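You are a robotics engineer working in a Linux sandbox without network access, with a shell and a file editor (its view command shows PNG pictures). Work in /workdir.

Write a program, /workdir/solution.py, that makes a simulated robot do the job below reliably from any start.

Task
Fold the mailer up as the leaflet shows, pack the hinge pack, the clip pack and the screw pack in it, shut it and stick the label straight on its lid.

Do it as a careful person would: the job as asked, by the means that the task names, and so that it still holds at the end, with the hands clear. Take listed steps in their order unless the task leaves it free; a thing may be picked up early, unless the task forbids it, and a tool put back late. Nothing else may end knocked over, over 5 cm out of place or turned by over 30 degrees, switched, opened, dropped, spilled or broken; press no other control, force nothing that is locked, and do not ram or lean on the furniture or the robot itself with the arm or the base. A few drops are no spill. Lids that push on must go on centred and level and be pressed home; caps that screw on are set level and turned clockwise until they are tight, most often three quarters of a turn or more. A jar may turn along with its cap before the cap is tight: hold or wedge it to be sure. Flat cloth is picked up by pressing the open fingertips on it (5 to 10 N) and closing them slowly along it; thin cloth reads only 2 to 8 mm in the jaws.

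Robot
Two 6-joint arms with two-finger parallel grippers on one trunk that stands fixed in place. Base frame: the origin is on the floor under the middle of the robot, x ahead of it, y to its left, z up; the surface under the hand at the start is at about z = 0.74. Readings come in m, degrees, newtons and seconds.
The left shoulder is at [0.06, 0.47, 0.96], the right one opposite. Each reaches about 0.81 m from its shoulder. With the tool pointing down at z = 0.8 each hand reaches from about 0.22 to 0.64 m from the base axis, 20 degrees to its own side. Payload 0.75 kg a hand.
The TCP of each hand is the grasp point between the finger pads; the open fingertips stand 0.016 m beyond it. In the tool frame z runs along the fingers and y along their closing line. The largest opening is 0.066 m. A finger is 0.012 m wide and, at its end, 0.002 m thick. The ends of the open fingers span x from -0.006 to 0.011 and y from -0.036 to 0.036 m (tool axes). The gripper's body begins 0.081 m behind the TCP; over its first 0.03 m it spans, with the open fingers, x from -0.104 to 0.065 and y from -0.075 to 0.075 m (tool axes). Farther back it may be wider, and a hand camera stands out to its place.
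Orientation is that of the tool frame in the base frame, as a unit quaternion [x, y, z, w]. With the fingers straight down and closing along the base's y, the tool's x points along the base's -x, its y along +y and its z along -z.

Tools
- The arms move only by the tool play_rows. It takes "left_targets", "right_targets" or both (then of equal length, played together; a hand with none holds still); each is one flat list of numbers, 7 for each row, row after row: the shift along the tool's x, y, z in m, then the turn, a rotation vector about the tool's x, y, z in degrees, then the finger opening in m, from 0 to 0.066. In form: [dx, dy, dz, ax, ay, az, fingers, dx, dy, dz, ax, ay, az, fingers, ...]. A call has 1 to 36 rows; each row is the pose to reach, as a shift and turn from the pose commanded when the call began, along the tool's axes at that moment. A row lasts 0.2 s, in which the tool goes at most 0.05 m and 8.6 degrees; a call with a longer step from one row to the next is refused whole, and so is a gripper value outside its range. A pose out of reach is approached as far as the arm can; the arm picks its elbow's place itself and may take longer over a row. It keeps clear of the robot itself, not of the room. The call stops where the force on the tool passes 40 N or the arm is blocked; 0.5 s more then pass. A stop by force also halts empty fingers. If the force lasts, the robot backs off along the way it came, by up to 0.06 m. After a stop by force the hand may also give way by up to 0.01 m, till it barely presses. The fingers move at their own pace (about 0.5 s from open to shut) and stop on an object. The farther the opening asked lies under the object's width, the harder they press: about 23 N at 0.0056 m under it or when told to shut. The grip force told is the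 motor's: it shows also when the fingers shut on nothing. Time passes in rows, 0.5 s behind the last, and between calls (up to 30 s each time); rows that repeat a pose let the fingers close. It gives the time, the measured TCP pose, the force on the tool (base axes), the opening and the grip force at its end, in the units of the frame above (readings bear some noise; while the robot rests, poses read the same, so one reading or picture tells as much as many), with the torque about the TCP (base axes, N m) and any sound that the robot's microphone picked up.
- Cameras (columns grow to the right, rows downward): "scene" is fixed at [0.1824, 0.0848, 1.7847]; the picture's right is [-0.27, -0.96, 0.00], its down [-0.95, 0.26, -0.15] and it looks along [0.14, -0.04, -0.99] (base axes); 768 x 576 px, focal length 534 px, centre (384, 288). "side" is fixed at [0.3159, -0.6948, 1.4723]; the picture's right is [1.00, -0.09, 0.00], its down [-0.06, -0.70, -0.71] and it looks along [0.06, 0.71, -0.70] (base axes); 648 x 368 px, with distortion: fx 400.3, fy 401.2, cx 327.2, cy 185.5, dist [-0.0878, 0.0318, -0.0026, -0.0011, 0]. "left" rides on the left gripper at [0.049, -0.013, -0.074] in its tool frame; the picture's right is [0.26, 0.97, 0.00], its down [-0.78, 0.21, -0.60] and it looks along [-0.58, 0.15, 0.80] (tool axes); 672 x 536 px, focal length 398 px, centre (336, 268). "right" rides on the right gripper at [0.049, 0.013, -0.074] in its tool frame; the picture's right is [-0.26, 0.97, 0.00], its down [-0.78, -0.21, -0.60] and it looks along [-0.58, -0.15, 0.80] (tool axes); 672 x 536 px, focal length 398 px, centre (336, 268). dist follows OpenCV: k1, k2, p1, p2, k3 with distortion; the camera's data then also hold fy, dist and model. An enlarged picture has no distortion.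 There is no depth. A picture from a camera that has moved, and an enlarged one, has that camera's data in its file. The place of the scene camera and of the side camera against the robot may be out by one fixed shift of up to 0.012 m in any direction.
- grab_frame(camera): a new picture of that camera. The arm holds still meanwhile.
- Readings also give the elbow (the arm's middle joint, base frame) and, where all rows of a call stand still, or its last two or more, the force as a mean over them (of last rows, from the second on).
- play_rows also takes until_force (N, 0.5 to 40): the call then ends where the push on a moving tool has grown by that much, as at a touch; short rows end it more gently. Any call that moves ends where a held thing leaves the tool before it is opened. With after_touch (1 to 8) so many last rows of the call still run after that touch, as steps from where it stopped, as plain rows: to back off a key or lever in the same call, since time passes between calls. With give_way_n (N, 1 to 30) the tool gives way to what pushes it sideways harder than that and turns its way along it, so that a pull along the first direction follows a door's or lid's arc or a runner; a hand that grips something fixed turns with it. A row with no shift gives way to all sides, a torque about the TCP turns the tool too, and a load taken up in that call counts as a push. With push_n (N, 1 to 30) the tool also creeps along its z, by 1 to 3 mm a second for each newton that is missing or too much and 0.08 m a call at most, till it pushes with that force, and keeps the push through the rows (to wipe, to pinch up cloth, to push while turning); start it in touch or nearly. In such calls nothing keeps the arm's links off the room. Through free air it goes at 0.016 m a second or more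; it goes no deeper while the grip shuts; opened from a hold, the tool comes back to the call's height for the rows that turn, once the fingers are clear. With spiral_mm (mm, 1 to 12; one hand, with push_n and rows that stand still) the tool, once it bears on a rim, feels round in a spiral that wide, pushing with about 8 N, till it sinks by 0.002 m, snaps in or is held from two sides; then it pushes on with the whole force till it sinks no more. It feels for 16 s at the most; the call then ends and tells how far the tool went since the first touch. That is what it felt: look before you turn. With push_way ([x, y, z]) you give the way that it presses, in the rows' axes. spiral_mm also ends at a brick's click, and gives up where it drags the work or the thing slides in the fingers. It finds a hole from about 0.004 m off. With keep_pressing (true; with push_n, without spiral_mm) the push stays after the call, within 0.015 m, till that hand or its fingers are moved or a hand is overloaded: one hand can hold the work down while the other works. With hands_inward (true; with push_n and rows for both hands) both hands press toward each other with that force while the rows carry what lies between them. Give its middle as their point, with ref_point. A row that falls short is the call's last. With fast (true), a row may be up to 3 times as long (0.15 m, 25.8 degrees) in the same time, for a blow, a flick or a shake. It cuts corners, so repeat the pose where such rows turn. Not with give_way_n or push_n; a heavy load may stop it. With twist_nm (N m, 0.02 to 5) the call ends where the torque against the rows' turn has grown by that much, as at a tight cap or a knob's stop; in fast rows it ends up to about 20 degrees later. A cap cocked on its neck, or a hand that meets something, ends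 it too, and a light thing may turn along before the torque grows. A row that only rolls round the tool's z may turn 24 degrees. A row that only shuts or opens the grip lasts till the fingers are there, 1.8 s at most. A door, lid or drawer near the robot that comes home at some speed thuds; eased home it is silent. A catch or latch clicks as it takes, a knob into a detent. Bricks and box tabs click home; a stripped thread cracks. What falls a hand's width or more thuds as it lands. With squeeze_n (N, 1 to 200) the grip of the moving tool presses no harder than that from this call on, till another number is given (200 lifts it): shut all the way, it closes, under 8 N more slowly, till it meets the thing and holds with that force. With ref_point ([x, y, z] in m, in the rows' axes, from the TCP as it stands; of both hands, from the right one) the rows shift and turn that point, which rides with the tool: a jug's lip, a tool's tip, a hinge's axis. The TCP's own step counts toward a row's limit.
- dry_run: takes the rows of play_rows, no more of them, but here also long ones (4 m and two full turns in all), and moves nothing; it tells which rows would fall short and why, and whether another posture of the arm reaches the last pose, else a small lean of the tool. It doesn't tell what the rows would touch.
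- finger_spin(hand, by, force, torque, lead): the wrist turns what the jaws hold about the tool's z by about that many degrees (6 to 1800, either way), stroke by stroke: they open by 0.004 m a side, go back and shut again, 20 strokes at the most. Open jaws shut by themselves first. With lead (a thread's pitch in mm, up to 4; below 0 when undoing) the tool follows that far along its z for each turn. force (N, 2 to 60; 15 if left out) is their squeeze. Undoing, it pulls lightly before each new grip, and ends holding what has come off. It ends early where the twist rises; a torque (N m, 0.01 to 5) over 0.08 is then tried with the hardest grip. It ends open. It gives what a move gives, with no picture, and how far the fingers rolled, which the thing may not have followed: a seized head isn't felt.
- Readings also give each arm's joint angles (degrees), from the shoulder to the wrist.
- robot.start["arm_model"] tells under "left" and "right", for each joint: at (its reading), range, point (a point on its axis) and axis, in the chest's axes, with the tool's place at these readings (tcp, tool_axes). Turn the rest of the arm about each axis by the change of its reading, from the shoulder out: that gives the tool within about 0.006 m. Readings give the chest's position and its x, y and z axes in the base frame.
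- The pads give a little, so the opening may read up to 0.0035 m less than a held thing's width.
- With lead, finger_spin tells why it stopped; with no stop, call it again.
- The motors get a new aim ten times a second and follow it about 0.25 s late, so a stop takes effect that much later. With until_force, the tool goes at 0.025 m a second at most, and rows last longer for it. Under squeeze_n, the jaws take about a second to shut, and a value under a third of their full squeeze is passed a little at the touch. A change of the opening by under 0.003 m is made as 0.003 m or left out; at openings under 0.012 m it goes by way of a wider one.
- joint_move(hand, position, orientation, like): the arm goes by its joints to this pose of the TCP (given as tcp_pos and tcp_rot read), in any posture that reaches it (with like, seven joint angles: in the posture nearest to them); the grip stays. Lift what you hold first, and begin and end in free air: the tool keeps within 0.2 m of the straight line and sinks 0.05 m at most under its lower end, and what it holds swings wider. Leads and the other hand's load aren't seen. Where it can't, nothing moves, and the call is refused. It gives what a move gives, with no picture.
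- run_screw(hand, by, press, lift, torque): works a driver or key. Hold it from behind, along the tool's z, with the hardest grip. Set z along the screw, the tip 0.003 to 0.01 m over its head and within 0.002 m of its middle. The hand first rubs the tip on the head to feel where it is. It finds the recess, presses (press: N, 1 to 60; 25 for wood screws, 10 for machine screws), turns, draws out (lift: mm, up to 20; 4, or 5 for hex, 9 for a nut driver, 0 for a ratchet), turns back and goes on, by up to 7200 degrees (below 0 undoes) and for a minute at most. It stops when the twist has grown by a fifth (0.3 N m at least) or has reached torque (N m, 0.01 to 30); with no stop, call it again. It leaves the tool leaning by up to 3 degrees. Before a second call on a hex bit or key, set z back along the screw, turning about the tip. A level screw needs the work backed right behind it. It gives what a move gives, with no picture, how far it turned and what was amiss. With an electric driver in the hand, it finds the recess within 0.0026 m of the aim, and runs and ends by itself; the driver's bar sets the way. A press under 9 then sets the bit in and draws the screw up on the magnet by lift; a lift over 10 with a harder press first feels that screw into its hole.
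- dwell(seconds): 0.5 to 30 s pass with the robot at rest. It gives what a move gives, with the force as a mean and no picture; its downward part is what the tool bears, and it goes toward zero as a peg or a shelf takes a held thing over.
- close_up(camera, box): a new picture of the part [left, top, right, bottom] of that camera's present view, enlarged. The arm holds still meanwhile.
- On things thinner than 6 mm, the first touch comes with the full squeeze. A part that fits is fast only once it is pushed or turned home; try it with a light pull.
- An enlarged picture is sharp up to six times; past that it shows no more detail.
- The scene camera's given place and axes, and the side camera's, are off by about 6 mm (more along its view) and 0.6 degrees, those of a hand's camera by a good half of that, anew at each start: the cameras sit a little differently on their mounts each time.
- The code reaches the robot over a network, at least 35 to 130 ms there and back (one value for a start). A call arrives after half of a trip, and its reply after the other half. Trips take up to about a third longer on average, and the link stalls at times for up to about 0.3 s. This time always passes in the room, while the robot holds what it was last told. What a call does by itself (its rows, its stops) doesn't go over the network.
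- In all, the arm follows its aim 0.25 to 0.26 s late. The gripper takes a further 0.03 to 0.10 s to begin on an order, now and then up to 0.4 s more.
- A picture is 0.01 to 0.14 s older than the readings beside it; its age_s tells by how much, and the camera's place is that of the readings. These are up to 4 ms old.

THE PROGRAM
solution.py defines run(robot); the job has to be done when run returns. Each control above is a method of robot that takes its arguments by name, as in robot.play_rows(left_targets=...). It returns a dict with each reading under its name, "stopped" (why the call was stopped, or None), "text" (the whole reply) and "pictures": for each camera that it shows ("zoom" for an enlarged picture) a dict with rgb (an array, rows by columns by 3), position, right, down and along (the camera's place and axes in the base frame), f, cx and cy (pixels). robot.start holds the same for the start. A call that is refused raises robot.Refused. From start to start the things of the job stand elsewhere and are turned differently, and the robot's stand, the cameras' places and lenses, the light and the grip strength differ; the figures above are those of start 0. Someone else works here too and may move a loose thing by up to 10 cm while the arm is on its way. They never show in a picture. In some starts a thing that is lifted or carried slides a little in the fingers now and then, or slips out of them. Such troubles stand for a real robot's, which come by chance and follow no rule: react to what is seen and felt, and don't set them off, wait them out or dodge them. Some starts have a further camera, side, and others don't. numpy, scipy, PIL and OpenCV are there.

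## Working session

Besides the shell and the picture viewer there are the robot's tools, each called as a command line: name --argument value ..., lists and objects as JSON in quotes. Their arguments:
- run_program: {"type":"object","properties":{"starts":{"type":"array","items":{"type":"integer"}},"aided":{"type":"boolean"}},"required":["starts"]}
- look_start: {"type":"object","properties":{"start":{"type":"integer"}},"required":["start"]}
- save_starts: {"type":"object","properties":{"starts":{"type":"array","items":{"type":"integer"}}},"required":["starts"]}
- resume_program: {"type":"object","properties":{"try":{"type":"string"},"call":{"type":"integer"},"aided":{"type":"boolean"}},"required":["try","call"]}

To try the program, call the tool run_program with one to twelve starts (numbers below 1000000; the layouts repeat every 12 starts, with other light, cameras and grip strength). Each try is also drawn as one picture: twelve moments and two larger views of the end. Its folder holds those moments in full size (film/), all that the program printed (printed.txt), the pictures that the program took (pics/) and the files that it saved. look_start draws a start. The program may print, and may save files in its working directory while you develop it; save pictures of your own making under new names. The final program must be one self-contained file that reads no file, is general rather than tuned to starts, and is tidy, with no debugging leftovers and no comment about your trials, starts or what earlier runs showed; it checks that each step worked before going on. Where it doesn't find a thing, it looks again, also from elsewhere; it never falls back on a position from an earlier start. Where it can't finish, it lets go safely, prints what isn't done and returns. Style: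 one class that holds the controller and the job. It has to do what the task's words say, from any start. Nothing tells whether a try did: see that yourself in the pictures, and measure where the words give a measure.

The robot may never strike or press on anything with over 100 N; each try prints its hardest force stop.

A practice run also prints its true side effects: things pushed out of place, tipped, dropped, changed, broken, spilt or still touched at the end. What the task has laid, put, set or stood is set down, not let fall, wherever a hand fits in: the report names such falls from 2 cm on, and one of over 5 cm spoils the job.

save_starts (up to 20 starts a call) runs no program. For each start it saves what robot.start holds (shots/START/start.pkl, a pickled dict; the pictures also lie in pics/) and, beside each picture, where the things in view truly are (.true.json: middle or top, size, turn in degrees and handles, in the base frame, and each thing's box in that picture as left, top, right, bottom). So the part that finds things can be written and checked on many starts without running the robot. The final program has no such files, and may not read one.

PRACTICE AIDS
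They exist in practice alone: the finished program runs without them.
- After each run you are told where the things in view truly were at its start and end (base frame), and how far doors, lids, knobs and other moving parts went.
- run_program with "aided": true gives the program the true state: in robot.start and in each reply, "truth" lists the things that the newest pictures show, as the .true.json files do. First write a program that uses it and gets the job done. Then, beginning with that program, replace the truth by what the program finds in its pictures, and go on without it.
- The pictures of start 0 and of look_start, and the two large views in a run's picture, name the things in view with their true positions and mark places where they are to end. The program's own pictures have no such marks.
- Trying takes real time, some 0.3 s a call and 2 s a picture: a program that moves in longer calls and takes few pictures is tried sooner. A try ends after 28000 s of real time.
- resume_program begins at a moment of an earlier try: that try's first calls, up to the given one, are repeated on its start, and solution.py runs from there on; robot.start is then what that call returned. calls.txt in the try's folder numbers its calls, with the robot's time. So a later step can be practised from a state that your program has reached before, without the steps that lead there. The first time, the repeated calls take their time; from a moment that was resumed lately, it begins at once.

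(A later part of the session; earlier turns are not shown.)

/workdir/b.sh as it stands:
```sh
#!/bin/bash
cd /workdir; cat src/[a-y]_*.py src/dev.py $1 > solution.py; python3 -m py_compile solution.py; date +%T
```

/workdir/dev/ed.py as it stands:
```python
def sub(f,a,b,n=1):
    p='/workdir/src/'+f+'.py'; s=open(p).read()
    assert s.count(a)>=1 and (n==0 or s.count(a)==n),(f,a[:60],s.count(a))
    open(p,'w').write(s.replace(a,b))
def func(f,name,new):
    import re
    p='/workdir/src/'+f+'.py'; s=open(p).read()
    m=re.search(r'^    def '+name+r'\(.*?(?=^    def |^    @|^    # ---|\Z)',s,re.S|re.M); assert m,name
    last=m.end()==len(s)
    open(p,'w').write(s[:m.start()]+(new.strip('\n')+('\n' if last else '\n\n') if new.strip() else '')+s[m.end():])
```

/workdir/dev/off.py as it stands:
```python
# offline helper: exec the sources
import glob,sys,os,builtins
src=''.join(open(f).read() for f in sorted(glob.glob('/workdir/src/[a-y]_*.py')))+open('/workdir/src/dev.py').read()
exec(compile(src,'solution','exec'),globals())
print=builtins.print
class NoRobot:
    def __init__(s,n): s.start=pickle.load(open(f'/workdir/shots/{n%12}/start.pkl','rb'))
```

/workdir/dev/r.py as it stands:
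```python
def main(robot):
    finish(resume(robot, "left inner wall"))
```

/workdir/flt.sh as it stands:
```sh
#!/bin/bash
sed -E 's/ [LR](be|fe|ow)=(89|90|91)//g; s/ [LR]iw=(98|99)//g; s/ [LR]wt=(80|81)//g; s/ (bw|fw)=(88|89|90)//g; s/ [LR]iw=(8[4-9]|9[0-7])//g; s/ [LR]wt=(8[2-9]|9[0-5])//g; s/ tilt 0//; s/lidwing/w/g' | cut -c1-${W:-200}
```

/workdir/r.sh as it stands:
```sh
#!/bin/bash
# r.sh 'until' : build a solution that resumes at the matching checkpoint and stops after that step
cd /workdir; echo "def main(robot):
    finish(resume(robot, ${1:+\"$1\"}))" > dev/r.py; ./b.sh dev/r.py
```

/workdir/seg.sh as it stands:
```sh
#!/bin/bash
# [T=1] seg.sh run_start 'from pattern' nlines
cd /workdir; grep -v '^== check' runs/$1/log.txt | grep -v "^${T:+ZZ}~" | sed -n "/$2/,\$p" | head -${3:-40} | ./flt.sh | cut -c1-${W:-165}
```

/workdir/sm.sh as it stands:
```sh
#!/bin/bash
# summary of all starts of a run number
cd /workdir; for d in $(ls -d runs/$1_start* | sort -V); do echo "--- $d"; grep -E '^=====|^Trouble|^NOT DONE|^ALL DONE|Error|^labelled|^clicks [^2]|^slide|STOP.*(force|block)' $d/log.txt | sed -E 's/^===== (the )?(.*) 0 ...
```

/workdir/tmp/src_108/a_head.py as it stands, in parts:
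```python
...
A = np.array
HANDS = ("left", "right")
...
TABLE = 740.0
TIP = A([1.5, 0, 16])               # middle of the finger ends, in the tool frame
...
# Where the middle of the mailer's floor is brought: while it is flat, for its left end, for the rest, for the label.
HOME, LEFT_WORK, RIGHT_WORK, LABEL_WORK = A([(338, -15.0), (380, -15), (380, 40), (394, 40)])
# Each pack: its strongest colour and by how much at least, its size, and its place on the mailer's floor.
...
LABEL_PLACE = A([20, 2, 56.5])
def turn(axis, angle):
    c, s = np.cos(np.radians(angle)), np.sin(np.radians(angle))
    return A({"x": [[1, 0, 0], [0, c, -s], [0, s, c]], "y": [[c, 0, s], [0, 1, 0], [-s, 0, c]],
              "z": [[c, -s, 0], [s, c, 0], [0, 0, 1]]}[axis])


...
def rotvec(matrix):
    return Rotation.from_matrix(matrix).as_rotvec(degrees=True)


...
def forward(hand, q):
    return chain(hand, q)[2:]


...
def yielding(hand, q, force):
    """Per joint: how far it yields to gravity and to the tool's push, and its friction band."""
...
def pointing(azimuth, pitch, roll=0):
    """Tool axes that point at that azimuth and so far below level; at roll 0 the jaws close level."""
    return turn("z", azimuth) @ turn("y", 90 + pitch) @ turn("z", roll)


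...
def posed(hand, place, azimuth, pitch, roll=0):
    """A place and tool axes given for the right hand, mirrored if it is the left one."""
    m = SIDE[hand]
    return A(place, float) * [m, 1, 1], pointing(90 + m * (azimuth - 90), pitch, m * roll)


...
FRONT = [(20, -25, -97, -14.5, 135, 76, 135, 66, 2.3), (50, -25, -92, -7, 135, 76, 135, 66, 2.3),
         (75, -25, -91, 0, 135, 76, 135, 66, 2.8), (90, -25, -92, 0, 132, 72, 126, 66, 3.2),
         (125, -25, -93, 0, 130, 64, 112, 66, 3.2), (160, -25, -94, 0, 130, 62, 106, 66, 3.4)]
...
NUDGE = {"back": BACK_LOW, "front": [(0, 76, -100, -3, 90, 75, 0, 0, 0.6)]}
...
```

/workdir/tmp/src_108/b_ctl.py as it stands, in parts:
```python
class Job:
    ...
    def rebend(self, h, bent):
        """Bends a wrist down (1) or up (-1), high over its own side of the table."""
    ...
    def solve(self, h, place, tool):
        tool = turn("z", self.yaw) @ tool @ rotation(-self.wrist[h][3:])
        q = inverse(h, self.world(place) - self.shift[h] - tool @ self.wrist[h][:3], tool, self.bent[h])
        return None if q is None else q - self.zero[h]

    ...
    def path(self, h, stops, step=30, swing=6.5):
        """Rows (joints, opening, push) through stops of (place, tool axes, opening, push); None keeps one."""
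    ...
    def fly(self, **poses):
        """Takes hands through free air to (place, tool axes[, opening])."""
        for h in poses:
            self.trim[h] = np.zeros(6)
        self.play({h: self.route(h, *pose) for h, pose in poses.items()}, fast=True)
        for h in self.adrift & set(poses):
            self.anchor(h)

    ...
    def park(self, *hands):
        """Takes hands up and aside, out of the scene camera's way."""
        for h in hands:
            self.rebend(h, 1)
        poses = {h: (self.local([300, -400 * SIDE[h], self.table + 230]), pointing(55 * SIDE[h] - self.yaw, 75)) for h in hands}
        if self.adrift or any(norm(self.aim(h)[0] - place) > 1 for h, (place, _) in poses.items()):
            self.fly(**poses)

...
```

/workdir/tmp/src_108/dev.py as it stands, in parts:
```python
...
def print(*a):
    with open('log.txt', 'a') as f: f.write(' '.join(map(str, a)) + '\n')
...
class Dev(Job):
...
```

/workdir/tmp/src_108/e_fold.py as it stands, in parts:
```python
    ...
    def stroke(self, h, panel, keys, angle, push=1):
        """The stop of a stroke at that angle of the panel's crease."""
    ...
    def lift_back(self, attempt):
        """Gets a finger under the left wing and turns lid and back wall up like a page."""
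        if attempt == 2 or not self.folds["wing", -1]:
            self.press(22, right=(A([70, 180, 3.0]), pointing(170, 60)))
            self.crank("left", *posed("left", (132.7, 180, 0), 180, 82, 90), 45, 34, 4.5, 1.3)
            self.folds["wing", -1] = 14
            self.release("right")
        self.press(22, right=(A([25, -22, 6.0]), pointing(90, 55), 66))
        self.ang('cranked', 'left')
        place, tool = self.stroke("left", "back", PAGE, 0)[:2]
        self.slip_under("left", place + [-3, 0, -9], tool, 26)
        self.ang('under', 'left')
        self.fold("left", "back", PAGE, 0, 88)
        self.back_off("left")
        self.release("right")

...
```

View /workdir/tmp/a.png

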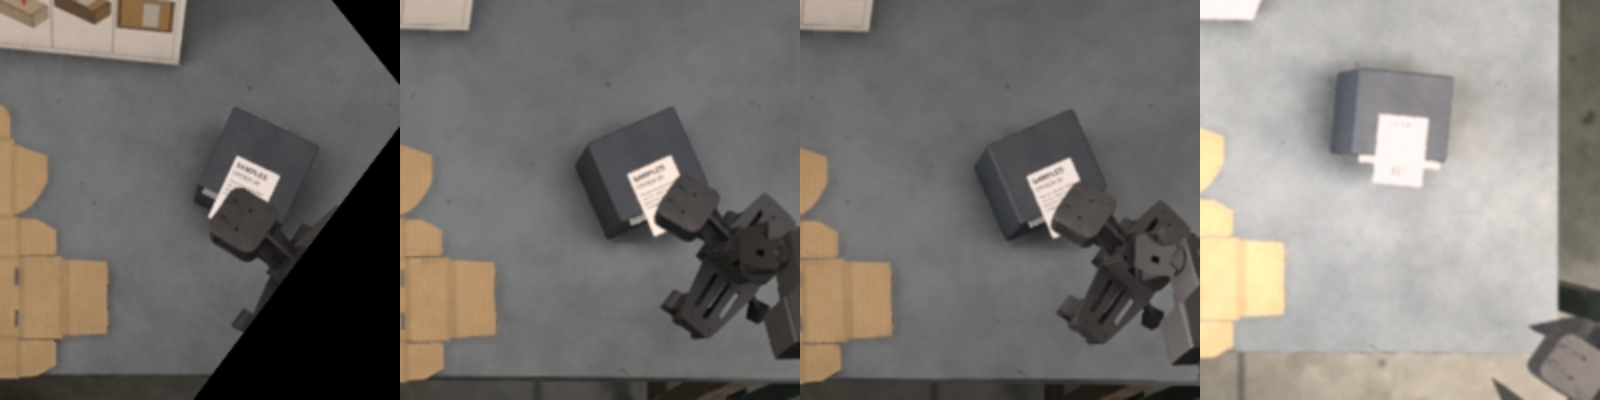

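```bash
cd /workdir && cat src/g_shut.py && cat > dev/t1.py <<'E'
def margin(j,tag,h,home,place,tool,push=(0,0,0),op=0):
    j.origin,j.yaw=A([*home,TABLE]),-90.
    origin,axes=j.sent[h]; origin=origin-axes@TIP; rows=[]
    shifts=[-40,-20,-10,0,10,20,30,40,50,60,70,80]
    for s in shifts:
        q=j.solve(h,A(place,float)+[0,-s,0],tool)
        if q is None: break
        sag,band=yielding(h,q,turn('z',j.yaw)@A(push,float))
        p,t=forward(h,q-sag)
        rows+=[*map(float,(p-t@TIP-origin)@axes/1000),*map(float,rotvec(axes.T@t)),op/1000]
    try: r=j.robot.dry_run(**{h+'_targets':rows})['text']
    except Exception as e: r='REFUSED '+str(e)
    m=re.findall(r'row (\d+)',r)
    print(tag,'first bad shift',shifts[min(map(int,m))-1] if m else None,'|',r[:260].replace('\n',' / '))
def main(robot):
    j=Dev(robot); j.origin,j.yaw=A([*HOME,TABLE]),-90.
    j.park(*HANDS)
    j.fly(right=(A([25,-22,160.]),pointing(100,60),66))
    for az,p,y in ((90,55,-22),(110,55,-22),(125,55,-22),(135,55,-22),(90,62,-22),(125,60,-22),(135,50,-22)):
        margin(j,f'holder {az} {p}','right',HOME,(25,y,6),pointing(az,p),(0,0,-22),66)
    margin(j,'bring one','right',HOME,*posed('right',(15,-12,3),150,84,-120),(0,0,-12))
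    margin(j,'front holder','right',LEFT_WORK,(71,22,3),pointing(174,45,93),(0,0,-22))
    margin(j,'back holder','right',LEFT_WORK,(202,-10,6),pointing(180,84,180),(0,0,-22),66)
    margin(j,'nudge front R','right',RIGHT_WORK,*j.stroke('right','front',NUDGE['front'],62)[:2])
    j.park('right')
    j.fly(left=(A([-40,-60,160.]),pointing(90,79),66))
    margin(j,'nudge front L','left',LEFT_WORK,*j.stroke('left','front',NUDGE['front'],62)[:2])
    p,t=posed("left",(-57,-109,0),90,79,90); ac=t[:,1]*np.sign(t[2,1])
    margin(j,'front crank','left',LEFT_WORK,p+33*ac+[0,-9,0],t,(0,0,-5),66)
    p,t=j.stroke('left','front',FRONT,24)[:2]
    margin(j,'front stroke','left',LEFT_WORK,p+[0,-13,0],t,(0,0,0),66)
    margin(j,'put','left',RIGHT_WORK,(46,6,12),turn('y',-46/4)@pointing(90,72,180),(0,0,-3),40)
    margin(j,'put above','left',RIGHT_WORK,(46,-10,80),turn('y',-46/4)@pointing(90,72,180),(0,0,0),40)
    margin(j,'carry','left',RIGHT_WORK,(-270,-45,55),pointing(90,88,180),(0,0,0),40)
    margin(j,'carry2','left',RIGHT_WORK,(-180,-40,85),pointing(90,82,180),(0,0,0),40)
    j.folds.update(back=89.,front=90.)
    margin(j,'press lid','left',RIGHT_WORK,(-60,-35,50),pointing(90,66,90),(0,0,-6),41)
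    j.park('left'); j.rebend('right',-1)
    j.origin=A([*LABEL_WORK,TABLE]); j.fly(right=(LABEL_PLACE+[0,-16,100],pointing(90,28,90)))
    margin(j,'label lay','right',LABEL_WORK,LABEL_PLACE+[0,-16-34,12],pointing(90,28,90))
    margin(j,'label lay2','right',LABEL_WORK,LABEL_PLACE+[0,-16-12,6],pointing(90,28,90))
    margin(j,'label lay3','right',LABEL_WORK,LABEL_PLACE+[25,-16-34,30],pointing(90,28,90))
E
./b.sh dev/t1.py
```

```text
    # ------------------------------------------------------------------ the lid
    def crease_wing(self, h, angle):
        """Pushes a wing over while the other hand, astride the front wall, presses on the floor."""
        holder, stops = OTHER[h], []
        for y, z, pitch in ((-62, 85, 72), (-61, 28, 75), (-65, 13, 86), (-66, 3, 90)):
            place, tool = posed(holder, (0, y, z), 90, pitch, 82)
            stops.append((place, turn("y", 7 * SIDE[holder]) @ tool, 56))
        self.fly(**{holder: stops[0]})
        self.settle(holder, within=3)
        self.go(holder, *stops[1:3], step=15)
        self.settle(holder, within=1.5)
        self.go(holder, stops[3], (None, None, None, -22 * UP), step=6)
        self.ang('held')
        self.push_over(h, ("wing", SIDE[h]), WING, angle, 14, 7)
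        self.go(holder, (None, None, None, 0 * UP), *stops[2::-1], step=15)

    def crease_tuck(self, h, angle):
        """Clamps the tuck flap by its corner and turns it about its crease."""
        def stop(angle, opening, back=0):
            axes, shift, _ = panels({**self.folds, "tuck": angle})["tuck"]
            place, tool = posed(h, (52, 238, 1.5), 208, 0, -90)
            return axes @ (place - back * tool[:, 2]) + shift, axes @ tool, opening

        start, rest = self.folds["tuck"], SET * angle
        self.fly(**{h: stop(start, 36, 60)})
        self.go(h, stop(start, 36), step=20)
        self.settle(h, within=1.5)
        self.go(h, stop(start, 0), (None,), squeeze_n=12)
        self.ang('clamped')
        self.go(h, *[(*stop(a, 0), [0, 0.8, 0]) for a in np.linspace(start, angle, 20)[1:]])
        self.call("dwell", seconds=4)
        self.ang('tuck')
        self.go(h, *[(*stop(a, 0), 0 * UP) for a in np.linspace(angle, rest, 8)[1:]])
        self.go(h, stop(rest, 26), (None,), stop(rest, 26, 60))
        self.folds["tuck"] = rest

    def shut_stops(self, h, keys):
        stops = []
        for lid, y, pitch, opening, push_y, push_z in keys:
            tool = turn("y", 14 * SIDE[h]) @ pointing(90, pitch, -90 * SIDE[h])
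            far = spot({"back": 91, "lid": lid - 1}, "lid", -8 * SIDE[h], y, 0)
            stops.append((far - opening / 2 * tool[:, 1] * np.sign(tool[1, 1]), tool, opening, A([0, push_y, push_z])))
        return stops

    def pinch_stop(self, h, lid, tuck):
        """The stop at which the fingertips hold lid and tuck flap at these angles."""
        folds = {"back": 91, "lid": lid - 1, "tuck": tuck}
        _, y, z = spot(folds, "lid", 0, 176, 0) - spot(folds, "tuck", 0, 254, 0)
        pitch = 92 - np.degrees(np.arctan2(z, y))
        return self.shut_stops(h, [(lid, 176, pitch, min(66, np.hypot(y, z)), -0.2, -0.3 - (lid - 46) / 12)])[0]

    def tuck_in(self, h, most):
        """Tips the lid forward and pinches the tuck flap in, to that angle, as it nears the front wall.

        Till then the other hand holds the mailer by its side wall's top, in front of the wing."""
        holder, tipped = OTHER[h], self.folds["lid"] > 35
        self.press(16, inward=[-1.3 * SIDE[holder], 0, 0], **{holder: (*posed(holder, (90, -32, 61), 180, 24), 28)})
        self.ang('held')
        stops = self.shut_stops(h, STRADDLE[1:2] if tipped else TIP_LID)
        self.fly(**{h: (stops[0][0] + 55 * UP, *stops[0][1:3])})
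        self.go(h, stops[0], step=20)
        for stop in stops[1:]:
            self.go(h, stop, step=8)
            if self.lag(h)[2] > 14:
                raise Trouble("the lid does not go down")
        if not tipped:
            self.call("dwell", seconds=8)
            self.ang('tipped')
        self.go(h, *self.shut_stops(h, STRADDLE[2:] if tipped else STRADDLE), step=12)
        self.ang('rest')
        for tuck in np.linspace(72, most, 8):
            place, tool, opening, push = self.pinch_stop(h, 47, tuck)
            self.go(h, (place, tool, None, push), (place, tool, opening), squeeze_n=20)
        self.ang('pinched')
        self.go(h, self.pinch_stop(h, 54, most), self.pinch_stop(h, 61, most), step=5)
        self.ang('61')
        self.release(holder, up=8)
        self.back_off(holder)
        self.ang('free')
        self.go(h, self.pinch_stop(h, 66, most - 3), self.pinch_stop(h, 70, most - 10), step=5)
        self.ang('70')

    def shut_lid(self, h, attempt):
        """Gets the tuck flap behind the front wall and presses the lid home."""
        stops = self.shut_stops(h, PRESS_LID)
        if self.folds["lid"] < 68:
            self.tuck_in(h, 128 + 4 * attempt)
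        else:
            stops = stops[2:]
            self.fly(**{h: (stops[0][0] + 50 * UP, *stops[0][1:3])})
        self.go(h, *stops, step=5)
        self.call("dwell", seconds=8)
        self.ang('shut')
        self.release(h, up=50)
        self.folds.update(LID_STATES[-1])

    def look_aside(self, panel, y, z, pitch):
        """Measures a crease from the left side, as a view from above does not show how high its panel stands."""
        self.fly(left=(*posed("left", (190, y, z), 180, pitch), 66))
        self.call("dwell", seconds=0.5)
        frame = self.origin, self.yaw
        self.fit(self.hand_view("left"), [panel])
        self.origin, self.yaw = frame
        return self.folds[panel]

    def lid_is_shut(self):
        self.folds.update(LID_STATES[-1])
        self.look_aside("lid", -25, 135, 55)
        self.look()
        return self.folds["lid"] > 82
20:05:59
```

run_program --starts '[59]'

```text
start 59: the program ran to its end; ended at 25 s after 32 calls; force stops 0; side effects: none; picture: runs/109_start59/film.png
truly, at the start (base frame, m): mailer middle [0.342, 0.01, 0.741], turned -81.0 degrees; hinge pack middle [0.405, 0.233, 0.748], turned 148.0 degrees; mailer inside top [0.346, 0.011, 0.743], turned -81.0 degrees; clip pack middle [0.309, 0.279, 0.748], turned -5.0 degrees; screw pack middle [0.574, 0.427, 0.748], turned 124.0 degrees; label middle [0.455, -0.428, 0.815], turned -66.0 degrees; mailer right outer wall middle [0.362, -0.114, 0.741], turned to -0.0 degrees (shut 90.0, open 0.0); mailer right wall top middle [0.367, -0.145, 0.741], turned to 0.0 degrees (shut 90.0, open 0.0); mailer right front ear middle [0.282, -0.12, 0.741], turned to -0.0 degrees (shut 90.0, open 0.0); mailer right back ear middle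 [0.44, -0.095, 0.741], turned to 0.0 degrees (shut 90.0, open 0.0); mailer front wall middle [0.262, -0.003, 0.741], turned to -0.0 degrees (shut 90.0, open 0.0); mailer back wall middle [0.423, 0.023, 0.741], turned to -0.0 degrees (shut 90.0, open 0.0); mailer right inner wall middle [0.371, -0.175, 0.741], turned to 0.0 degrees (shut 90.0, open 0.0); mailer right lid wing middle [0.519, -0.07, 0.741], turned to 0.0 degrees (shut 90.0, open 0.0); mailer lid middle [0.502, 0.035, 0.741], turned to -0.0 degrees (shut 90.0, open 0.0); mailer left outer wall middle [0.322, 0.134, 0.741], turned to -0.0 degrees (shut 90.0, open 0.0)
truly, at the end (base frame, m): mailer middle [0.342, 0.01, 0.741], turned -81.0 degrees; hinge pack middle [0.405, 0.233, 0.748], turned 148.0 degrees; mailer inside top [0.346, 0.011, 0.743], turned -81.0 degrees; clip pack middle [0.309, 0.279, 0.748], turned -5.0 degrees; screw pack middle [0.574, 0.427, 0.748], turned 124.0 degrees; label middle [0.455, -0.428, 0.815], turned -66.0 degrees; mailer back wall middle [0.423, 0.023, 0.741], turned to -0.0 degrees (shut 90.0, open 0.0); mailer front wall middle [0.262, -0.003, 0.741], turned to -0.0 degrees (shut 90.0, open 0.0); mailer right back ear middle [0.44, -0.095, 0.741], turned to 0.0 degrees (shut 90.0, open 0.0); mailer lid middle [0.502, 0.035, 0.741], turned to -0.0 degrees (shut 90.0, open 0.0); mailer left back ear middle [0.403, 0.14, 0.741], turned to 0.0 degrees (shut 90.0, open 0.0); mailer right outer wall middle [0.362, -0.114, 0.741], turned to -0.0 degrees (shut 90.0, open 0.0); mailer left outer wall middle [0.322, 0.134, 0.741], turned to -0.0 degrees (shut 90.0, open 0.0); mailer right wall top middle [0.367, -0.145, 0.741], turned to 0.0 degrees (shut 90.0, open 0.0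); mailer left wall top middle [0.317, 0.165, 0.741], turned to 0.0 degrees (shut 90.0, open 0.0); mailer right front ear middle [0.282, -0.12, 0.741], turned to -0.0 degrees (shut 90.0, open 0.0)
truly, parts that move: mailer right outer wall turns from 90 (shut) to 0 (open) degrees: -0 at the start, -0 to -0 on the way, -0 at the end; mailer right wall top turns from 90 (shut) to 0 (open) degrees: 0 at the start, 0 to 0 on the way, 0 at the end; mailer right front ear turns from 90 (shut) to 0 (open) degrees: -0 at the start, -0 to -0 on the way, -0 at the end; mailer right back ear turns from 90 (shut) to 0 (open) degrees: 0 at the start, 0 to 0 on the way, 0 at the end; mailer front wall turns from 90 (shut) to 0 (open) degrees: -0 at the start, -0 to -0 on the way, -0 at the end; mailer back wall turns from 90 (shut) to 0 (open) degrees: -0 at the start, -0 to -0 on the way, -0 at the end; mailer right inner wall turns from 90 (shut) to 0 (open) degrees: 0 at the start, 0 to 0 on the way, 0 at the end; mailer right lid wing turns from 90 (shut) to 0 (open) degrees: 0 at the start, 0 to 0 on the way, 0 at the end
```

```bash
cd /workdir && grep -v '^~' runs/109_start59/log.txt | cut -c1-260
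```

```text
holder 90 55 first bad shift 20 | right hand would fall short: row 6, 7, 8, 9, 10, 11, 12 (row 6: the arm would meet the robot's body; short by 0.007 m and 0.0 degrees; no clear posture reaches the last pose from here)
holder 110 55 first bad shift 30 | right hand would fall short: row 7, 8, 9, 10, 11, 12 (row 7: the arm would meet the robot's body; short by 0.01 m and 0.0 degrees; no clear posture reaches the last pose from here)
holder 125 55 first bad shift 40 | right hand would fall short: row 8, 9, 10, 11, 12 (row 8: the arm would meet the robot's body; short by 0.011 m and 0.0 degrees; no clear posture reaches the last pose from here)
holder 135 55 first bad shift 30 | right hand would fall short: row 7, 8, 9, 10, 11, 12 (row 7: the arm would meet the robot's body; short by 0.005 m and 0.0 degrees; no clear posture reaches the last pose from here)
holder 90 62 first bad shift 30 | right hand would fall short: row 7, 8, 9, 10, 11, 12 (row 7: the arm would meet the robot's body; short by 0.008 m and 0.0 degrees; no clear posture reaches the last pose from here)
holder 125 60 first bad shift 40 | right hand would fall short: row 8, 9, 10, 11, 12 (row 8: the arm would meet the robot's body; short by 0.005 m and 0.0 degrees; no clear posture reaches the last pose from here)
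holder 135 50 first bad shift 20 | right hand would fall short: row 6, 7, 8, 9, 10, 11, 12 (row 6: the arm would meet the robot's body; short by 0.004 m and 0.0 degrees; no clear posture reaches the last pose from here)
bring one first bad shift None | every row is in reach
front holder first bad shift None | every row is in reach
back holder first bad shift None | every row is in reach
nudge front R first bad shift None | every row is in reach
nudge front L first bad shift None | every row is in reach
front crank first bad shift 30 | left hand would fall short: row 7, 8, 9, 10, 11, 12 (row 7: the arm would meet the robot's body; short by 0.008 m and 0.0 degrees; no clear posture reaches the last pose from here)
front stroke first bad shift 40 | left hand would fall short: row 8, 9, 10, 11, 12 (row 8: the arm would meet the robot's body; short by 0.005 m and 0.0 degrees; no clear posture reaches the last pose from here)
put first bad shift 80 | left hand would fall short: row 12 (row 12: the arm would meet the robot's body; short by 0.011 m and 0.0 degrees; no clear posture reaches the last pose from here; it does with the tool turned by [-10.0, 10.0, -5.0] degrees about the 
put above first bad shift None | every row is in reach
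carry first bad shift None | every row is in reach
carry2 first bad shift None | every row is in reach
press lid first bad shift None | every row is in reach
label lay first bad shift 40 | right hand would fall short: row 8, 9, 10, 11, 12 (row 8: the arm would meet the robot's body; short by 0.008 m and 0.0 degrees; no clear posture reaches the last pose from here; it does with the tool turned by [0.0, 30.0, 1.0] d
label lay2 first bad shift 60 | right hand would fall short: row 10, 11, 12 (row 10: the arm would meet the robot's body; short by 0.005 m and 0.0 degrees; no clear posture reaches the last pose from here; it does with the tool turned by [0.0, 30.0, 1.0] degre
label lay3 first bad shift 40 | right hand would fall short: row 8, 9, 10, 11, 12 (row 8: the arm would meet the robot's body; short by 0.008 m and 0.0 degrees; no clear posture reaches the last pose from here; it does with the tool turned by [0.0, 30.0, 1.0] 
```

```bash
cd /workdir && for d in runs/099_* runs/103_* runs/108_*; do awk -v d=${d#runs/} '/^===== raising the lid 0/{s=1} /^===== the left ears/{s=0} /^=====/&&s{printf " |%s", $3} /^ +fit/&&s{printf " %s %s %s", $3,$4,$5} END{print "  " d}' $d/log.txt; done | tr -d '[]' | sed -E 's/\.[0-9]//g' | cut -c1-170
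```

```text
 |the 343 -8 -88 |front 382 -18 -86 384 -16 -87 |back 386 -14 -85 379 -14 -85  099_start24
 |the 338 -11 -91 |front 379 -15 -91 383 -15.  |back 382 -13 -91  099_start25
 |the 338 -9 -90 |front 380 -16 -89 384 -14 -90 |back 379 -13 -88  099_start26
 |the 337 -13 -89 |front 382 -18 -88 386 -17 -88 |back 382. -17 -87  099_start27
  099_start28
 |the 338 -14 -89 |front 385. -17 -88 387 -15 -88 |back 380 -14 -87 381 -14 -87  099_start29
 |the 336 -13 -87 |front 379 -18 -86 381 -16 -87 |back 377. -16 -85  099_start30
 |the 339 -16 -90 |front 383 -17 -89 384 -16 -90 |back 380. -15 -88  099_start31
 |the 343 -11 -91 |front 382 -21 -89 384 -20.  |back 380. -18 -88  099_start32
 |the 340. -8 -91 |front 381. -16 -90 383. -15 -91 |back 378 -14 -89  099_start33
  099_start34
  099_start35
 |the 342 -8 -88 |front 381 -21 -86 385 -19 -87 |back 377. -16 -84  103_start36
 |the 340 -12 -92 |front 383 -18 -91 385 -16 -92 |back 381 -14 -90  103_start37
 |the 340 -8 -89 |front 379 -19 -88 381 -18 -89 |back 369 -17 -86  103_start38
 |the 339 -13 -89 |front 380 -18 -88 385 -17 -88 |back 380 -16 -87  103_start39
 |the 339 -6 -91 |front 381 -19 -89 386 -18 -90 |back 373 -14 -85 367 -14 -85 |back 361 -14.   103_start40
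 |the 335 -16.  |front 379 -18 -88 382 -17 -88 |back 375 -17 -86  103_start41
 |the 334 -12 -89 |front 381 -16 -88 383 -15.  |back 379 -12 -87  103_start42
 |the 340 -16 -90 |front 378 -17 -89 382 -16 -89 |back 379 -15 -88  103_start43
 |the 341 -12 -91 |front 382. -16 -90 383 -14 -91 |back 370 -9 -86 365 -10 -86 |back 379 -15 -85 376 -15 -84  103_start44
 |the 341 -8 -91 |front 376 -14 -90 379 -13 -90 |back 371. -12 -88  103_start45
 |the 340 -12 -91 |front 381 -17 -90 384 -17 -90 |back 377. -13 -88  103_start46
 |the 343 -12 -88 |front 378 -17 -87 381 -17 -88 |back 375. -17 -86  103_start47
 |the 344 -12 -87 |front 380 -17 -86 383 -15 -87 |back 360 -13 -81 |back 379 -17 -87 375 -16 -86  108_start48
 |the 342. -14 -90 |front 381 -17 -90 385. -16 -91 |back 384 -15 -90  108_start49
 |the 336 -10 -89 |front 381 -19 -88 384 -18 -88 |back 380 -18 -87  108_start50
 |the 342. -14 -89 |front 384 -18 -89 387 -15 -89 |back 383 -13 -88  108_start51
 |the 340 -10 -90 |front 382 -17.  386 -14 -90 |back 383 -12 -88  108_start52
 |the 334 -12 -89 |front 382 -19 -88 383 -18 -89 |back 380 -16 -87  108_start53
 |the 341 -10 -89 |front 379 -18 -88 380 -17.  |back 375 -16 -86  108_start54
 |the 342 -16.  |front 379 -15 -89 380 -15 -89 |back 376 -13 -88  108_start55
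 |the 338 -11 -90 |front 384 -17 -89 387 -15 -89 |back 384. -15 -88  108_start56
 |the 337 -7 -91 |front 381 -16.  384 -14 -91 |back 379 -13.   108_start57
 |the 335 -12.  |front 381 -18.  383 -17 -90 |back 380 -16 -89  108_start58
 |the 326 -14 -89 |the 323 -15 -90 |the 340 -14 -89 340 -12 -89 |the 324 -18 -90  108_start59
```

```bash
cd /workdir && cat > tmp/e2.py <<'E'
import sys; sys.path.insert(0,'dev')
from ed import *
sub('e_fold','pointing(90, 55), 66))','pointing(125, 56), 66))')
sub('a_head','(380, -15), (380, 40)','(386, -15), (380, 40)')
E
python3 dev/reach.py > tmp/reach_before.txt 2>&1; python3 tmp/e2.py; python3 dev/reach.py > tmp/reach_after.txt 2>&1; cut -c1-200 tmp/reach_before.txt | head -30; echo; cut -c1-200 tmp/reach_after.txt | head -30; ./r.sh 'back wall'
```

```text
low     57/29/ 8  51/30/ 5  62/28/10  59/29/ 9  55/29/ 6  68/25/13  39/33/ 1  71/25/14  35/34/ 0
lowR    51/30/ 5  45/31/ 2  57/29/ 7  48/30/ 3  54/29/ 6  36/33/ 0  64/26/11  35/37/ 0  66/26/12
dab     44/64/15  39/65/13  49/63/17  50/62/18  37/66/12  44/65/15  44/62/15  45/65/16  33/64/11
lift    41/40/ 8  33/42/ 4  47/38/10  46/41/10  35/40/ 5  52/40/13  25/35/ 0  54/39/10  26/34/ 0
front   42/32/ 9  39/33/ 7  45/32/ 9  49/31/11  33/33/ 5  34/36/ 5  49/28/12  35/37/ 5  43/28/10
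back    56/36/ 5  50/37/ 3  61/34/ 7  58/36/ 6  54/35/ 4  68/38/10  37/33/ 0  71/41/11  33/33/ 0
earsL   57/25/ 8  51/24/ 5  62/25/10  59/26/ 9  55/23/ 6  68/23/13  39/27/ 1  71/24/14  35/27/ 0
sideL   57/29/ 8  51/30/ 5  62/28/10  59/29/ 9  55/29/ 6  68/25/13  39/33/ 1  71/25/14  35/34/ 0
earsR   51/22/ 5  45/22/ 2  57/22/ 7  48/21/ 3  54/23/ 6  36/25/ 0  64/20/11  35/25/ 0  66/21/12
sideR   51/30/ 5  45/31/ 2  57/29/ 7  48/30/ 3  54/29/ 6  36/33/ 0  64/26/11  35/37/ 0  66/26/12
tuck   100/41/22  97/42/23 103/41/20 102/43/23  99/40/20 106/38/13  94/45/26 107/38/12  88/46/25
wingL   63/45/15  61/44/15  65/45/13  58/46/14  68/43/15  65/45/13  56/45/10  59/45/12  42/44/ 5
wingR   63/36/14  58/35/12  68/37/11  62/34/13  65/37/15  46/36/ 7  77/36/ 1  33/35/ 0    FAIL  
shut    48/32/21  43/32/23  53/32/19  53/31/22  43/33/20  52/35/26  45/28/16  53/35/28  32/27/15

low     54/30/ 6  48/31/ 4  59/28/ 9  56/29/ 8  52/30/ 5  66/26/12  36/33/ 0  68/25/13  35/35/ 0
lowR    51/30/ 5  45/31/ 2  57/29/ 7  48/30/ 3  54/29/ 6  36/33/ 0  64/26/11  35/37/ 0  66/26/12
dab     44/64/15  39/65/13  49/63/17  50/62/18  37/66/12  44/65/15  44/62/15  45/65/16  33/64/11
lift    41/18/ 8  33/17/ 4  47/18/10  46/19/10  35/17/ 5  52/14/13  25/22/ 0  54/12/10  26/22/ 0
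front   41/32/ 8  37/33/ 7  44/32/ 9  48/32/11  31/33/ 4  32/36/ 4  47/29/11  33/37/ 4  41/28/ 9
back    53/36/ 4  47/38/ 1  59/35/ 6  55/37/ 5  51/36/ 3  66/39/ 9  34/34/ 0  68/42/10  32/33/ 0
earsL   54/25/ 6  48/24/ 4  59/25/ 9  56/26/ 8  52/23/ 5  66/23/12  36/27/ 0  68/23/13  35/27/ 0
sideL   54/30/ 6  48/31/ 4  59/28/ 9  56/29/ 8  52/30/ 5  66/26/12  36/33/ 0  68/25/13  35/35/ 0
earsR   51/22/ 5  45/22/ 2  57/22/ 7  48/21/ 3  54/23/ 6  36/25/ 0  64/20/11  35/25/ 0  66/21/12
sideR   51/30/ 5  45/31/ 2  57/29/ 7  48/30/ 3  54/29/ 6  36/33/ 0  64/26/11  35/37/ 0  66/26/12
tuck   100/41/22  97/42/23 103/41/20 102/43/23  99/40/20 106/38/13  94/45/26 107/38/12  88/46/25
wingL   63/45/15  61/44/15  65/45/13  58/46/14  68/43/15  65/45/13  56/45/10  59/45/12  42/44/ 5
wingR   63/36/14  58/35/12  68/37/11  62/34/13  65/37/15  46/36/ 7  77/36/ 1  33/35/ 0    FAIL  
shut    48/32/21  43/32/23  53/32/19  53/31/22  43/33/20  52/35/26  45/28/16  53/35/28  32/27/15
20:08:18
```

resume_program --try "108_start59" --call 143

```text
start 59: the program ran to its end; ended at 442 s after 136 calls; force stops 0; side effects: none; picture: runs/110_start59/film.png
truly, at the start (base frame, m): mailer middle [0.342, 0.01, 0.741], turned -81.0 degrees; hinge pack middle [0.405, 0.233, 0.748], turned 148.0 degrees; mailer inside top [0.346, 0.011, 0.743], turned -81.0 degrees; clip pack middle [0.309, 0.279, 0.748], turned -5.0 degrees; screw pack middle [0.574, 0.427, 0.748], turned 124.0 degrees; label middle [0.455, -0.428, 0.815], turned -66.0 degrees; mailer right outer wall middle [0.362, -0.114, 0.741], turned to -0.0 degrees (shut 90.0, open 0.0); mailer right wall top middle [0.367, -0.145, 0.741], turned to 0.0 degrees (shut 90.0, open 0.0); mailer right front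 ear middle [0.282, -0.12, 0.741], turned to -0.0 degrees (shut 90.0, open 0.0); mailer right back ear middle [0.44, -0.095, 0.741], turned to 0.0 degrees (shut 90.0, open 0.0); mailer front wall middle [0.262, -0.003, 0.741], turned to -0.0 degrees (shut 90.0, open 0.0); mailer back wall middle [0.423, 0.023, 0.741], turned to -0.0 degrees (shut 90.0, open 0.0); mailer right inner wall middle [0.371, -0.175, 0.741], turned to 0.0 degrees (shut 90.0, open 0.0); mailer right lid wing middle [0.519, -0.07, 0.741], turned to 0.0 degrees (shut 90.0, open 0.0); mailer lid middle [0.502, 0.035, 0.741], turned to -0.0 degrees (shut 90.0, open 0.0); mailer left outer wall middle [0.322, 0.134, 0.741], turned to -0.0 degrees (shut 90.0, open 0.0)
truly, at the end (base frame, m): mailer middle [0.384, -0.013, 0.741], turned -86.0 degrees; hinge pack middle [0.417, 0.294, 0.748], turned 147.0 degrees; mailer inside top [0.388, -0.012, 0.743], turned -86.0 degrees; clip pack middle [0.309, 0.279, 0.748], turned -5.0 degrees; screw pack middle [0.574, 0.427, 0.748], turned 124.0 degrees; label middle [0.455, -0.428, 0.815], turned -66.0 degrees; label feeder middle [0.492, -0.411, 0.777], turned -66.0 degrees; mailer right inner wall middle [0.396, -0.199, 0.742], turned to 0.0 degrees (shut 90.0, open 0.0); mailer left inner wall middle [0.373, 0.174, 0.742], turned to -0.0 degrees (shut 90.0, open 0.0); mailer right front ear middle [0.328, -0.133, 0.768], turned to -26.3 degrees (shut 90.0, open 0.0); mailer right lid wing middle [0.448, -0.116, 0.85], turned to 0.1 degrees (shut 90.0, open 0.0); mailer right wall top middle [0.394, -0.169, 0.742], turned to -0.0 degrees (shut 90.0, open 0.0); mailer left lid wing middle [0.431, 0.097, 0.85], turned to 8.2 degrees (shut 90.0, open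 0.0); mailer left wall top middle [0.374, 0.144, 0.742], turned to -0.0 degrees (shut 90.0, open 0.0); mailer right outer wall middle [0.392, -0.138, 0.742], turned to 0.0 degrees (shut 90.0, open 0.0); mailer left front ear middle [0.313, 0.099, 0.768], turned to -26.3 degrees (shut 90.0, open 0.0)
truly, parts that move: mailer right outer wall turns from 90 (shut) to 0 (open) degrees: -0 at the start, -0 to -0 on the way, 0 at the end; mailer right wall top turns from 90 (shut) to 0 (open) degrees: 0 at the start, -0.2 to 0 on the way, -0 at the end; mailer right front ear turns from 90 (shut) to 0 (open) degrees: -0 at the start, -51.6 to -0 on the way, -26.3 at the end; mailer right back ear turns from 90 (shut) to 0 (open) degrees: 0 at the start, -12.9 to 0.1 on the way, -12.9 at the end; mailer front wall turns from 90 (shut) to 0 (open) degrees: -0 at the start, -0 to 152.8 on the way, 90.7 at the end; mailer back wall turns from 90 (shut) to 0 (open) degrees: -0 at the start, -0 to 148.2 on the way, 88.1 at the end; mailer right inner wall turns from 90 (shut) to 0 (open) degrees: 0 at the start, 0 to 0.1 on the way, 0 at the end; mailer right lid wing turns from 90 (shut) to 0 (open) degrees: 0 at the start, 0 to 0.1 on the way, 0.1 at the end
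```

```bash
cd /workdir && ./sm.sh 110; T=1 W=175 ./seg.sh 110_start59 'crank 4.5' 24; grep fit runs/110_start59/log.txt
```

```text
--- runs/110_start59
raising the lid; **raising the lid 1@186; front wall; back wall; 
crank 4.5 -0.6 0.5 [-4.49 -1.39 -7.28]
~ 162 t=194.6 l p=[-106.3  179.5   28.4] e=[ 2.7 -0.5 -0.8] F=[0. 0. 0.] op=66 | r p=[ 70.2 180.1   5.3] e=[0.2 0.1 2.3] F=[ -0.   0. -22.] op=0
~ 163 t=197.4 r p=[ 68.7 180.5  34.5] e=[-1.3  0.5  1.5] F=[0. 0. 0.] op=10
near singular 164 right [ 68.  34. 110. -73.  15.  94.]
~ 165 t=203.2 r p=[ 26.3 -23.3  13.1] e=[ 1.3 -1.3 -0.9] F=[0. 0. 0.] op=66
near singular 165 right [ 68.  34. 110. -73.  15.  94.]
~ 166 t=204.0 r p=[ 23.7 -21.   14.1] e=[-1.3  1.   0.1] F=[0. 0. 0.] op=66
near singular 166 right [ 68.  34. 110. -73.  15.  94.]
~ 167 t=204.8 r p=[ 23.6 -22.1  14.6] e=[-1.4 -0.1  0.6] F=[0. 0. 0.] op=66
near singular 167 right [ 68.  34. 110. -73.  15.  94.]
~ 168 t=205.7 r p=[ 25.3 -21.4  15. ] e=[0.3 0.6 1. ] F=[0. 0. 0.] op=66
near singular 168 right [ 68.  34. 110. -73.  15.  94.]
~ 169 t=206.5 r p=[ 25.3 -21.9  13.2] e=[ 0.3  0.1 -0.8] F=[0. 0. 0.] op=66
near singular 169 right [ 68.  35. 110. -76.  15.  98.]
~ 170 t=208.5 r p=[ 25.1 -21.1   5.1] e=[ 0.1  0.9 -0.9] F=[  0.   0. -22.] op=66
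near singular 171 right [ 68.  35. 110. -76.  15.  98.]
~ 172 t=213.2 l p=[-114.6  179.5   32.2] e=[-1.  -0.5 -2.2] F=[0. 0. 0.] op=66 | r p=[ 24.9 -21.1   6. ] e=[-0.1  0.9 -0. ] F=[  0.   0. -22.] op=66
~ 173 t=214.0 l p=[-114.2  180.4   35.5] e=[-0.6  0.4  1.1] F=[0. 0. 0.] op=66 | r p=[ 24.9 -21.1   6. ] e=[-0.1  0.9 -0. ] F=[  0.   0. -22.] op=66
near singular 173 right [ 68.  35. 110. -76.  15.  98.]
~ 174 t=215.2 l p=[-114.2  180.8   30.1] e=[-0.6  0.8  2.7] F=[ 0.  0. -3.] op=65 | r p=[ 25. -21.   6.] e=[ 0.  1. -0.] F=[  0.   0. -22.] op=66
near singular 174 right [ 68.  35. 110. -76.  15.  98.]
~ 175 t=217.7 l p=[-82.9 178.2  34.6] e=[ 4.7 -1.8  2.5] F=[1. 0. 0.] op=66 | r p=[ 25.3 -21.3   6.1] e=[0.3 0.7 0.1] F=[ -0.8   0.  -22. ] op=66
near singular 175 right [ 68.  35. 110. -76.  15.  98.]
~ 177 t=226.3 l p=[-92.8   4.8 133.7] e=[ 3.8 -5.2  1.5] F=[ 0.  -1.1  0. ] op=66 | r p=[ 25.4 -21.4   6.1] e=[0.4 0.6 0.1] F=[  0.    0.9 -22. ] op=66
     fit 0.996 [339.  -10.1] -88.9 front=2 back=1
     fit 0.996 [340.3  -7.8] -89.1 front=1 back=48
     fit 0.996 [387.6 -17.1] -87.9 front=3 back=45
     fit 0.983 [389.4 -15.2] -88.4 front=91 back=45
     fit 0.955 [385.2 -14.4] -87.1 front=91 back=89
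```

```bash
cd /workdir && T=1 W=130 ./seg.sh 110_start59 'raising the lid 0' 110 | grep -v 'near sing' | grep -E '^~ (15[5-9]|16[0-2]|17[2-9]|18|19|20[0-3])|crank|more|=====' | sed -E 's/\| r p.*//' ; grep -h '^crank 4.5' runs/099_*/log.txt runs/103_*/log.txt runs/108_*/log.txt | awk '{printf "%s; ", $0}' | sed 's/crank 4.5 //g' | tr -s ' ' | fold -w 200
```

```text
===== raising the lid 0 143 168.9
~ 155 t=184.4 l p=[-110.4  180.1    9.7] e=[-1.4  0.1 -0.9] F=[0. 0. 0.] op=66 
~ 156 t=185.2 l p=[-109.2  179.6    9.8] e=[-0.2 -0.4 -0.8] F=[0. 0. 0.] op=66 
~ 157 t=186.7 l p=[-107.8  180.4    4. ] e=[ 0.3  0.4 -0.6] F=[ 0.  0. -4.] op=66 
~ 158 t=188.1 l p=[-99.4 177.8   4.3] e=[ 0.6 -2.2  0.3] F=[ 3.  -0.  -1.5] op=66 
~ 159 t=189.1 l p=[-99.5 177.8   4.3] e=[ 0.5 -2.2  0.3] F=[ 3. -0. -5.] op=66 
~ 160 t=190.4 l p=[-99.6 178.5   4.8] e=[ 0.5 -1.5  0.8] F=[ 4.5 -0.   0. ] op=66 
~ 161 t=193.2 l p=[-96.3 178.6  21.9] e=[-4.5 -1.4 -7.3] F=[ 3.9 -0.  -1.1] op=66 
crank 4.5 -0.6 0.5 [-4.49 -1.39 -7.28]
~ 162 t=194.6 l p=[-106.3  179.5   28.4] e=[ 2.7 -0.5 -0.8] F=[0. 0. 0.] op=66 
~ 172 t=213.2 l p=[-114.6  179.5   32.2] e=[-1.  -0.5 -2.2] F=[0. 0. 0.] op=66 
~ 173 t=214.0 l p=[-114.2  180.4   35.5] e=[-0.6  0.4  1.1] F=[0. 0. 0.] op=66 
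~ 174 t=215.2 l p=[-114.2  180.8   30.1] e=[-0.6  0.8  2.7] F=[ 0.  0. -3.] op=65 
~ 175 t=217.7 l p=[-82.9 178.2  34.6] e=[ 4.7 -1.8  2.5] F=[1. 0. 0.] op=66 
~ 177 t=226.3 l p=[-92.8   4.8 133.7] e=[ 3.8 -5.2  1.5] F=[ 0.  -1.1  0. ] op=66 
  more -4.8 -0.5
~ 178 t=227.4 l p=[-93.6   7.  134.8] e=[ 3.1 -3.1  2.6] F=[ 0.  -0.6  0.1] op=66 
  more -2.4 -0.8
~ 179 t=228.4 l p=[-93.3   6.1 134.9] e=[ 3.3 -3.9  2.7] F=[ 0.  -0.3  0.2] op=66 
  more -3.2 -1.2
~ 180 t=229.4 l p=[-93.7   9.4 135.8] e=[ 3.  -0.6  3.5] F=[0.  0.1 0.3] op=66 
~ 182 t=242.2 l p=[-95.3 114.2 115.9] e=[ 0.  -1.  -0.1] F=[0. 0. 0.] op=66 
~ 183 t=243.4 l p=[-153.5  108.6  134.2] e=[-1.1  1.7  1.7] F=[0. 0. 0.] op=66 
~ 184 t=246.1 r p=[ 24.7 -21.7  35.6] e=[-0.3  0.3 -0.4] F=[0. 0. 0.] op=66
===== raising the lid 1 186 249.2
~ 188 t=254.6 r p=[ 25.2 -25.5  13. ] e=[ 0.2 -3.5 -1. ] F=[0. 0. 0.] op=66
~ 189 t=255.4 r p=[ 23.3 -21.1  14. ] e=[-1.7  0.9  0. ] F=[0. 0. 0.] op=66
~ 190 t=256.3 r p=[ 24.5 -21.7  15.7] e=[-0.5  0.3  1.7] F=[0. 0. 0.] op=66
~ 191 t=257.1 r p=[ 26.1 -21.1  14. ] e=[1.1 0.9 0. ] F=[0. 0. 0.] op=66
~ 192 t=257.9 r p=[ 26.2 -21.9  12.4] e=[ 1.2  0.1 -1.6] F=[0. 0. 0.] op=66
~ 193 t=259.9 r p=[ 23.9 -22.3   6.2] e=[-1.1 -0.3  0.2] F=[  0.   0. -22.] op=66
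~ 195 t=263.0 l p=[-114.8  181.    33.1] e=[-1.2  1.  -1.3] F=[0. 0. 0.] op=66 
~ 196 t=263.8 l p=[-113.2  180.4   34.3] e=[ 0.4  0.4 -0.1] F=[0. 0. 0.] op=66 
~ 197 t=265.0 l p=[-113.   180.5   27.8] e=[0.6 0.5 0.4] F=[ 0.  0. -3.] op=65 
~ 198 t=267.3 l p=[-86.9 179.7  29.8] e=[ 0.7 -0.3 -0. ] F=[1. 0. 0.] op=66 
~ 200 t=275.9 l p=[-97.2   9.3 131.5] e=[-0.6 -0.7 -0.7] F=[ 0.  -1.1  0. ] op=66 
~ 202 t=288.8 l p=[-94.4 113.1 116.9] e=[ 1.  -2.1  0.9] F=[0. 0. 0.] op=66 
~ 203 t=290.0 l p=[-151.5  106.2  134.7] e=[ 0.9 -0.7  2.2] F=[0. 0. 0.] op=66 
===== the front wall 0 206 295.7
-2.2 -0.9 [-2.87 0.75 -1.99]; -1.1 0.9 [ 3.92 -3.25 2.05]; -0.5 0.7 [0.25 0.69 1.57]; -0.8 -0.5 [-2.89 1.12 -2.1 ]; -0.4 3.5 [-5.08 -4.05 0.64]; -1.3 1.5 [-2.86 -0.06 -3.14]; -0.5 0.2 [1.19 2.34 3.56]
; -0.4 1.1 [0.93 1.33 3.02]; -1.6 0.4 [-0.67 1.06 0.96]; -1.4 0.2 [-0.1 0.93 0.29]; -1.2 2.4 [-5.44 -3.44 0.71]; -1.4 1.4 [-3.8 -0.81 -5.45]; -1.6 1.5 [-4.19 1.91 -5.25]; -0.5 2.0 [-1.9 -1.36 -2.77]; 
-1.0 -1.8 [-1.11 1.48 2.44]; -0.2 3.2 [ 3.1 -1.52 0.65]; -1.6 -1.0 [-3.33 0.29 -3.13]; -0.7 -1.6 [-3.2 0.95 -1.11]; -1.1 -0.8 [-3.83 0.58 -3.3 ]; -0.4 1.1 [-3.73 -0.45 -5.18]; -1.0 2.2 [-1.77 -1.37 -1
.27]; -2.1 -1.1 [-3.8 0.44 -3.64]; -1.4 0.7 [ 2.08 -1.85 4.33]; -2.8 -1.4 [-2.27 0.72 -0.1 ]; -0.5 0.7 [-2.91 -0.23 -4.17]; -2.2 -1.3 [-6.12 1.09 -6.59]; 0.1 -0.7 [-4.2 1.91 -5.55]; -0.8 1.9 [-0.55 -0
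.91 0.91]; -1.1 -0.0 [-0.06 -0.48 1.38]; -0.8 0.8 [-4.38 -1.97 -6.79]; -0.6 0.5 [ 0.32 -0.78 1.65]; -0.6 -2.0 [-3.76 1.05 -0.95]; -0.9 -0.1 [-0.16 -0.71 2.39]; -0.7 0.5 [-2.76 0.15 -3.98]; -1.1 2.0 [-
4.68 -1.91 0.44]; -1.4 2.1 [-3.38 -0.19 -3.2 ]; -2.3 2.0 [-3.03 -0.67 -3.31]; -0.4 -0.0 [-0.72 1.15 0.25]; -0.4 3.0 [ 22.99 -17.11 -0.02]; 
```

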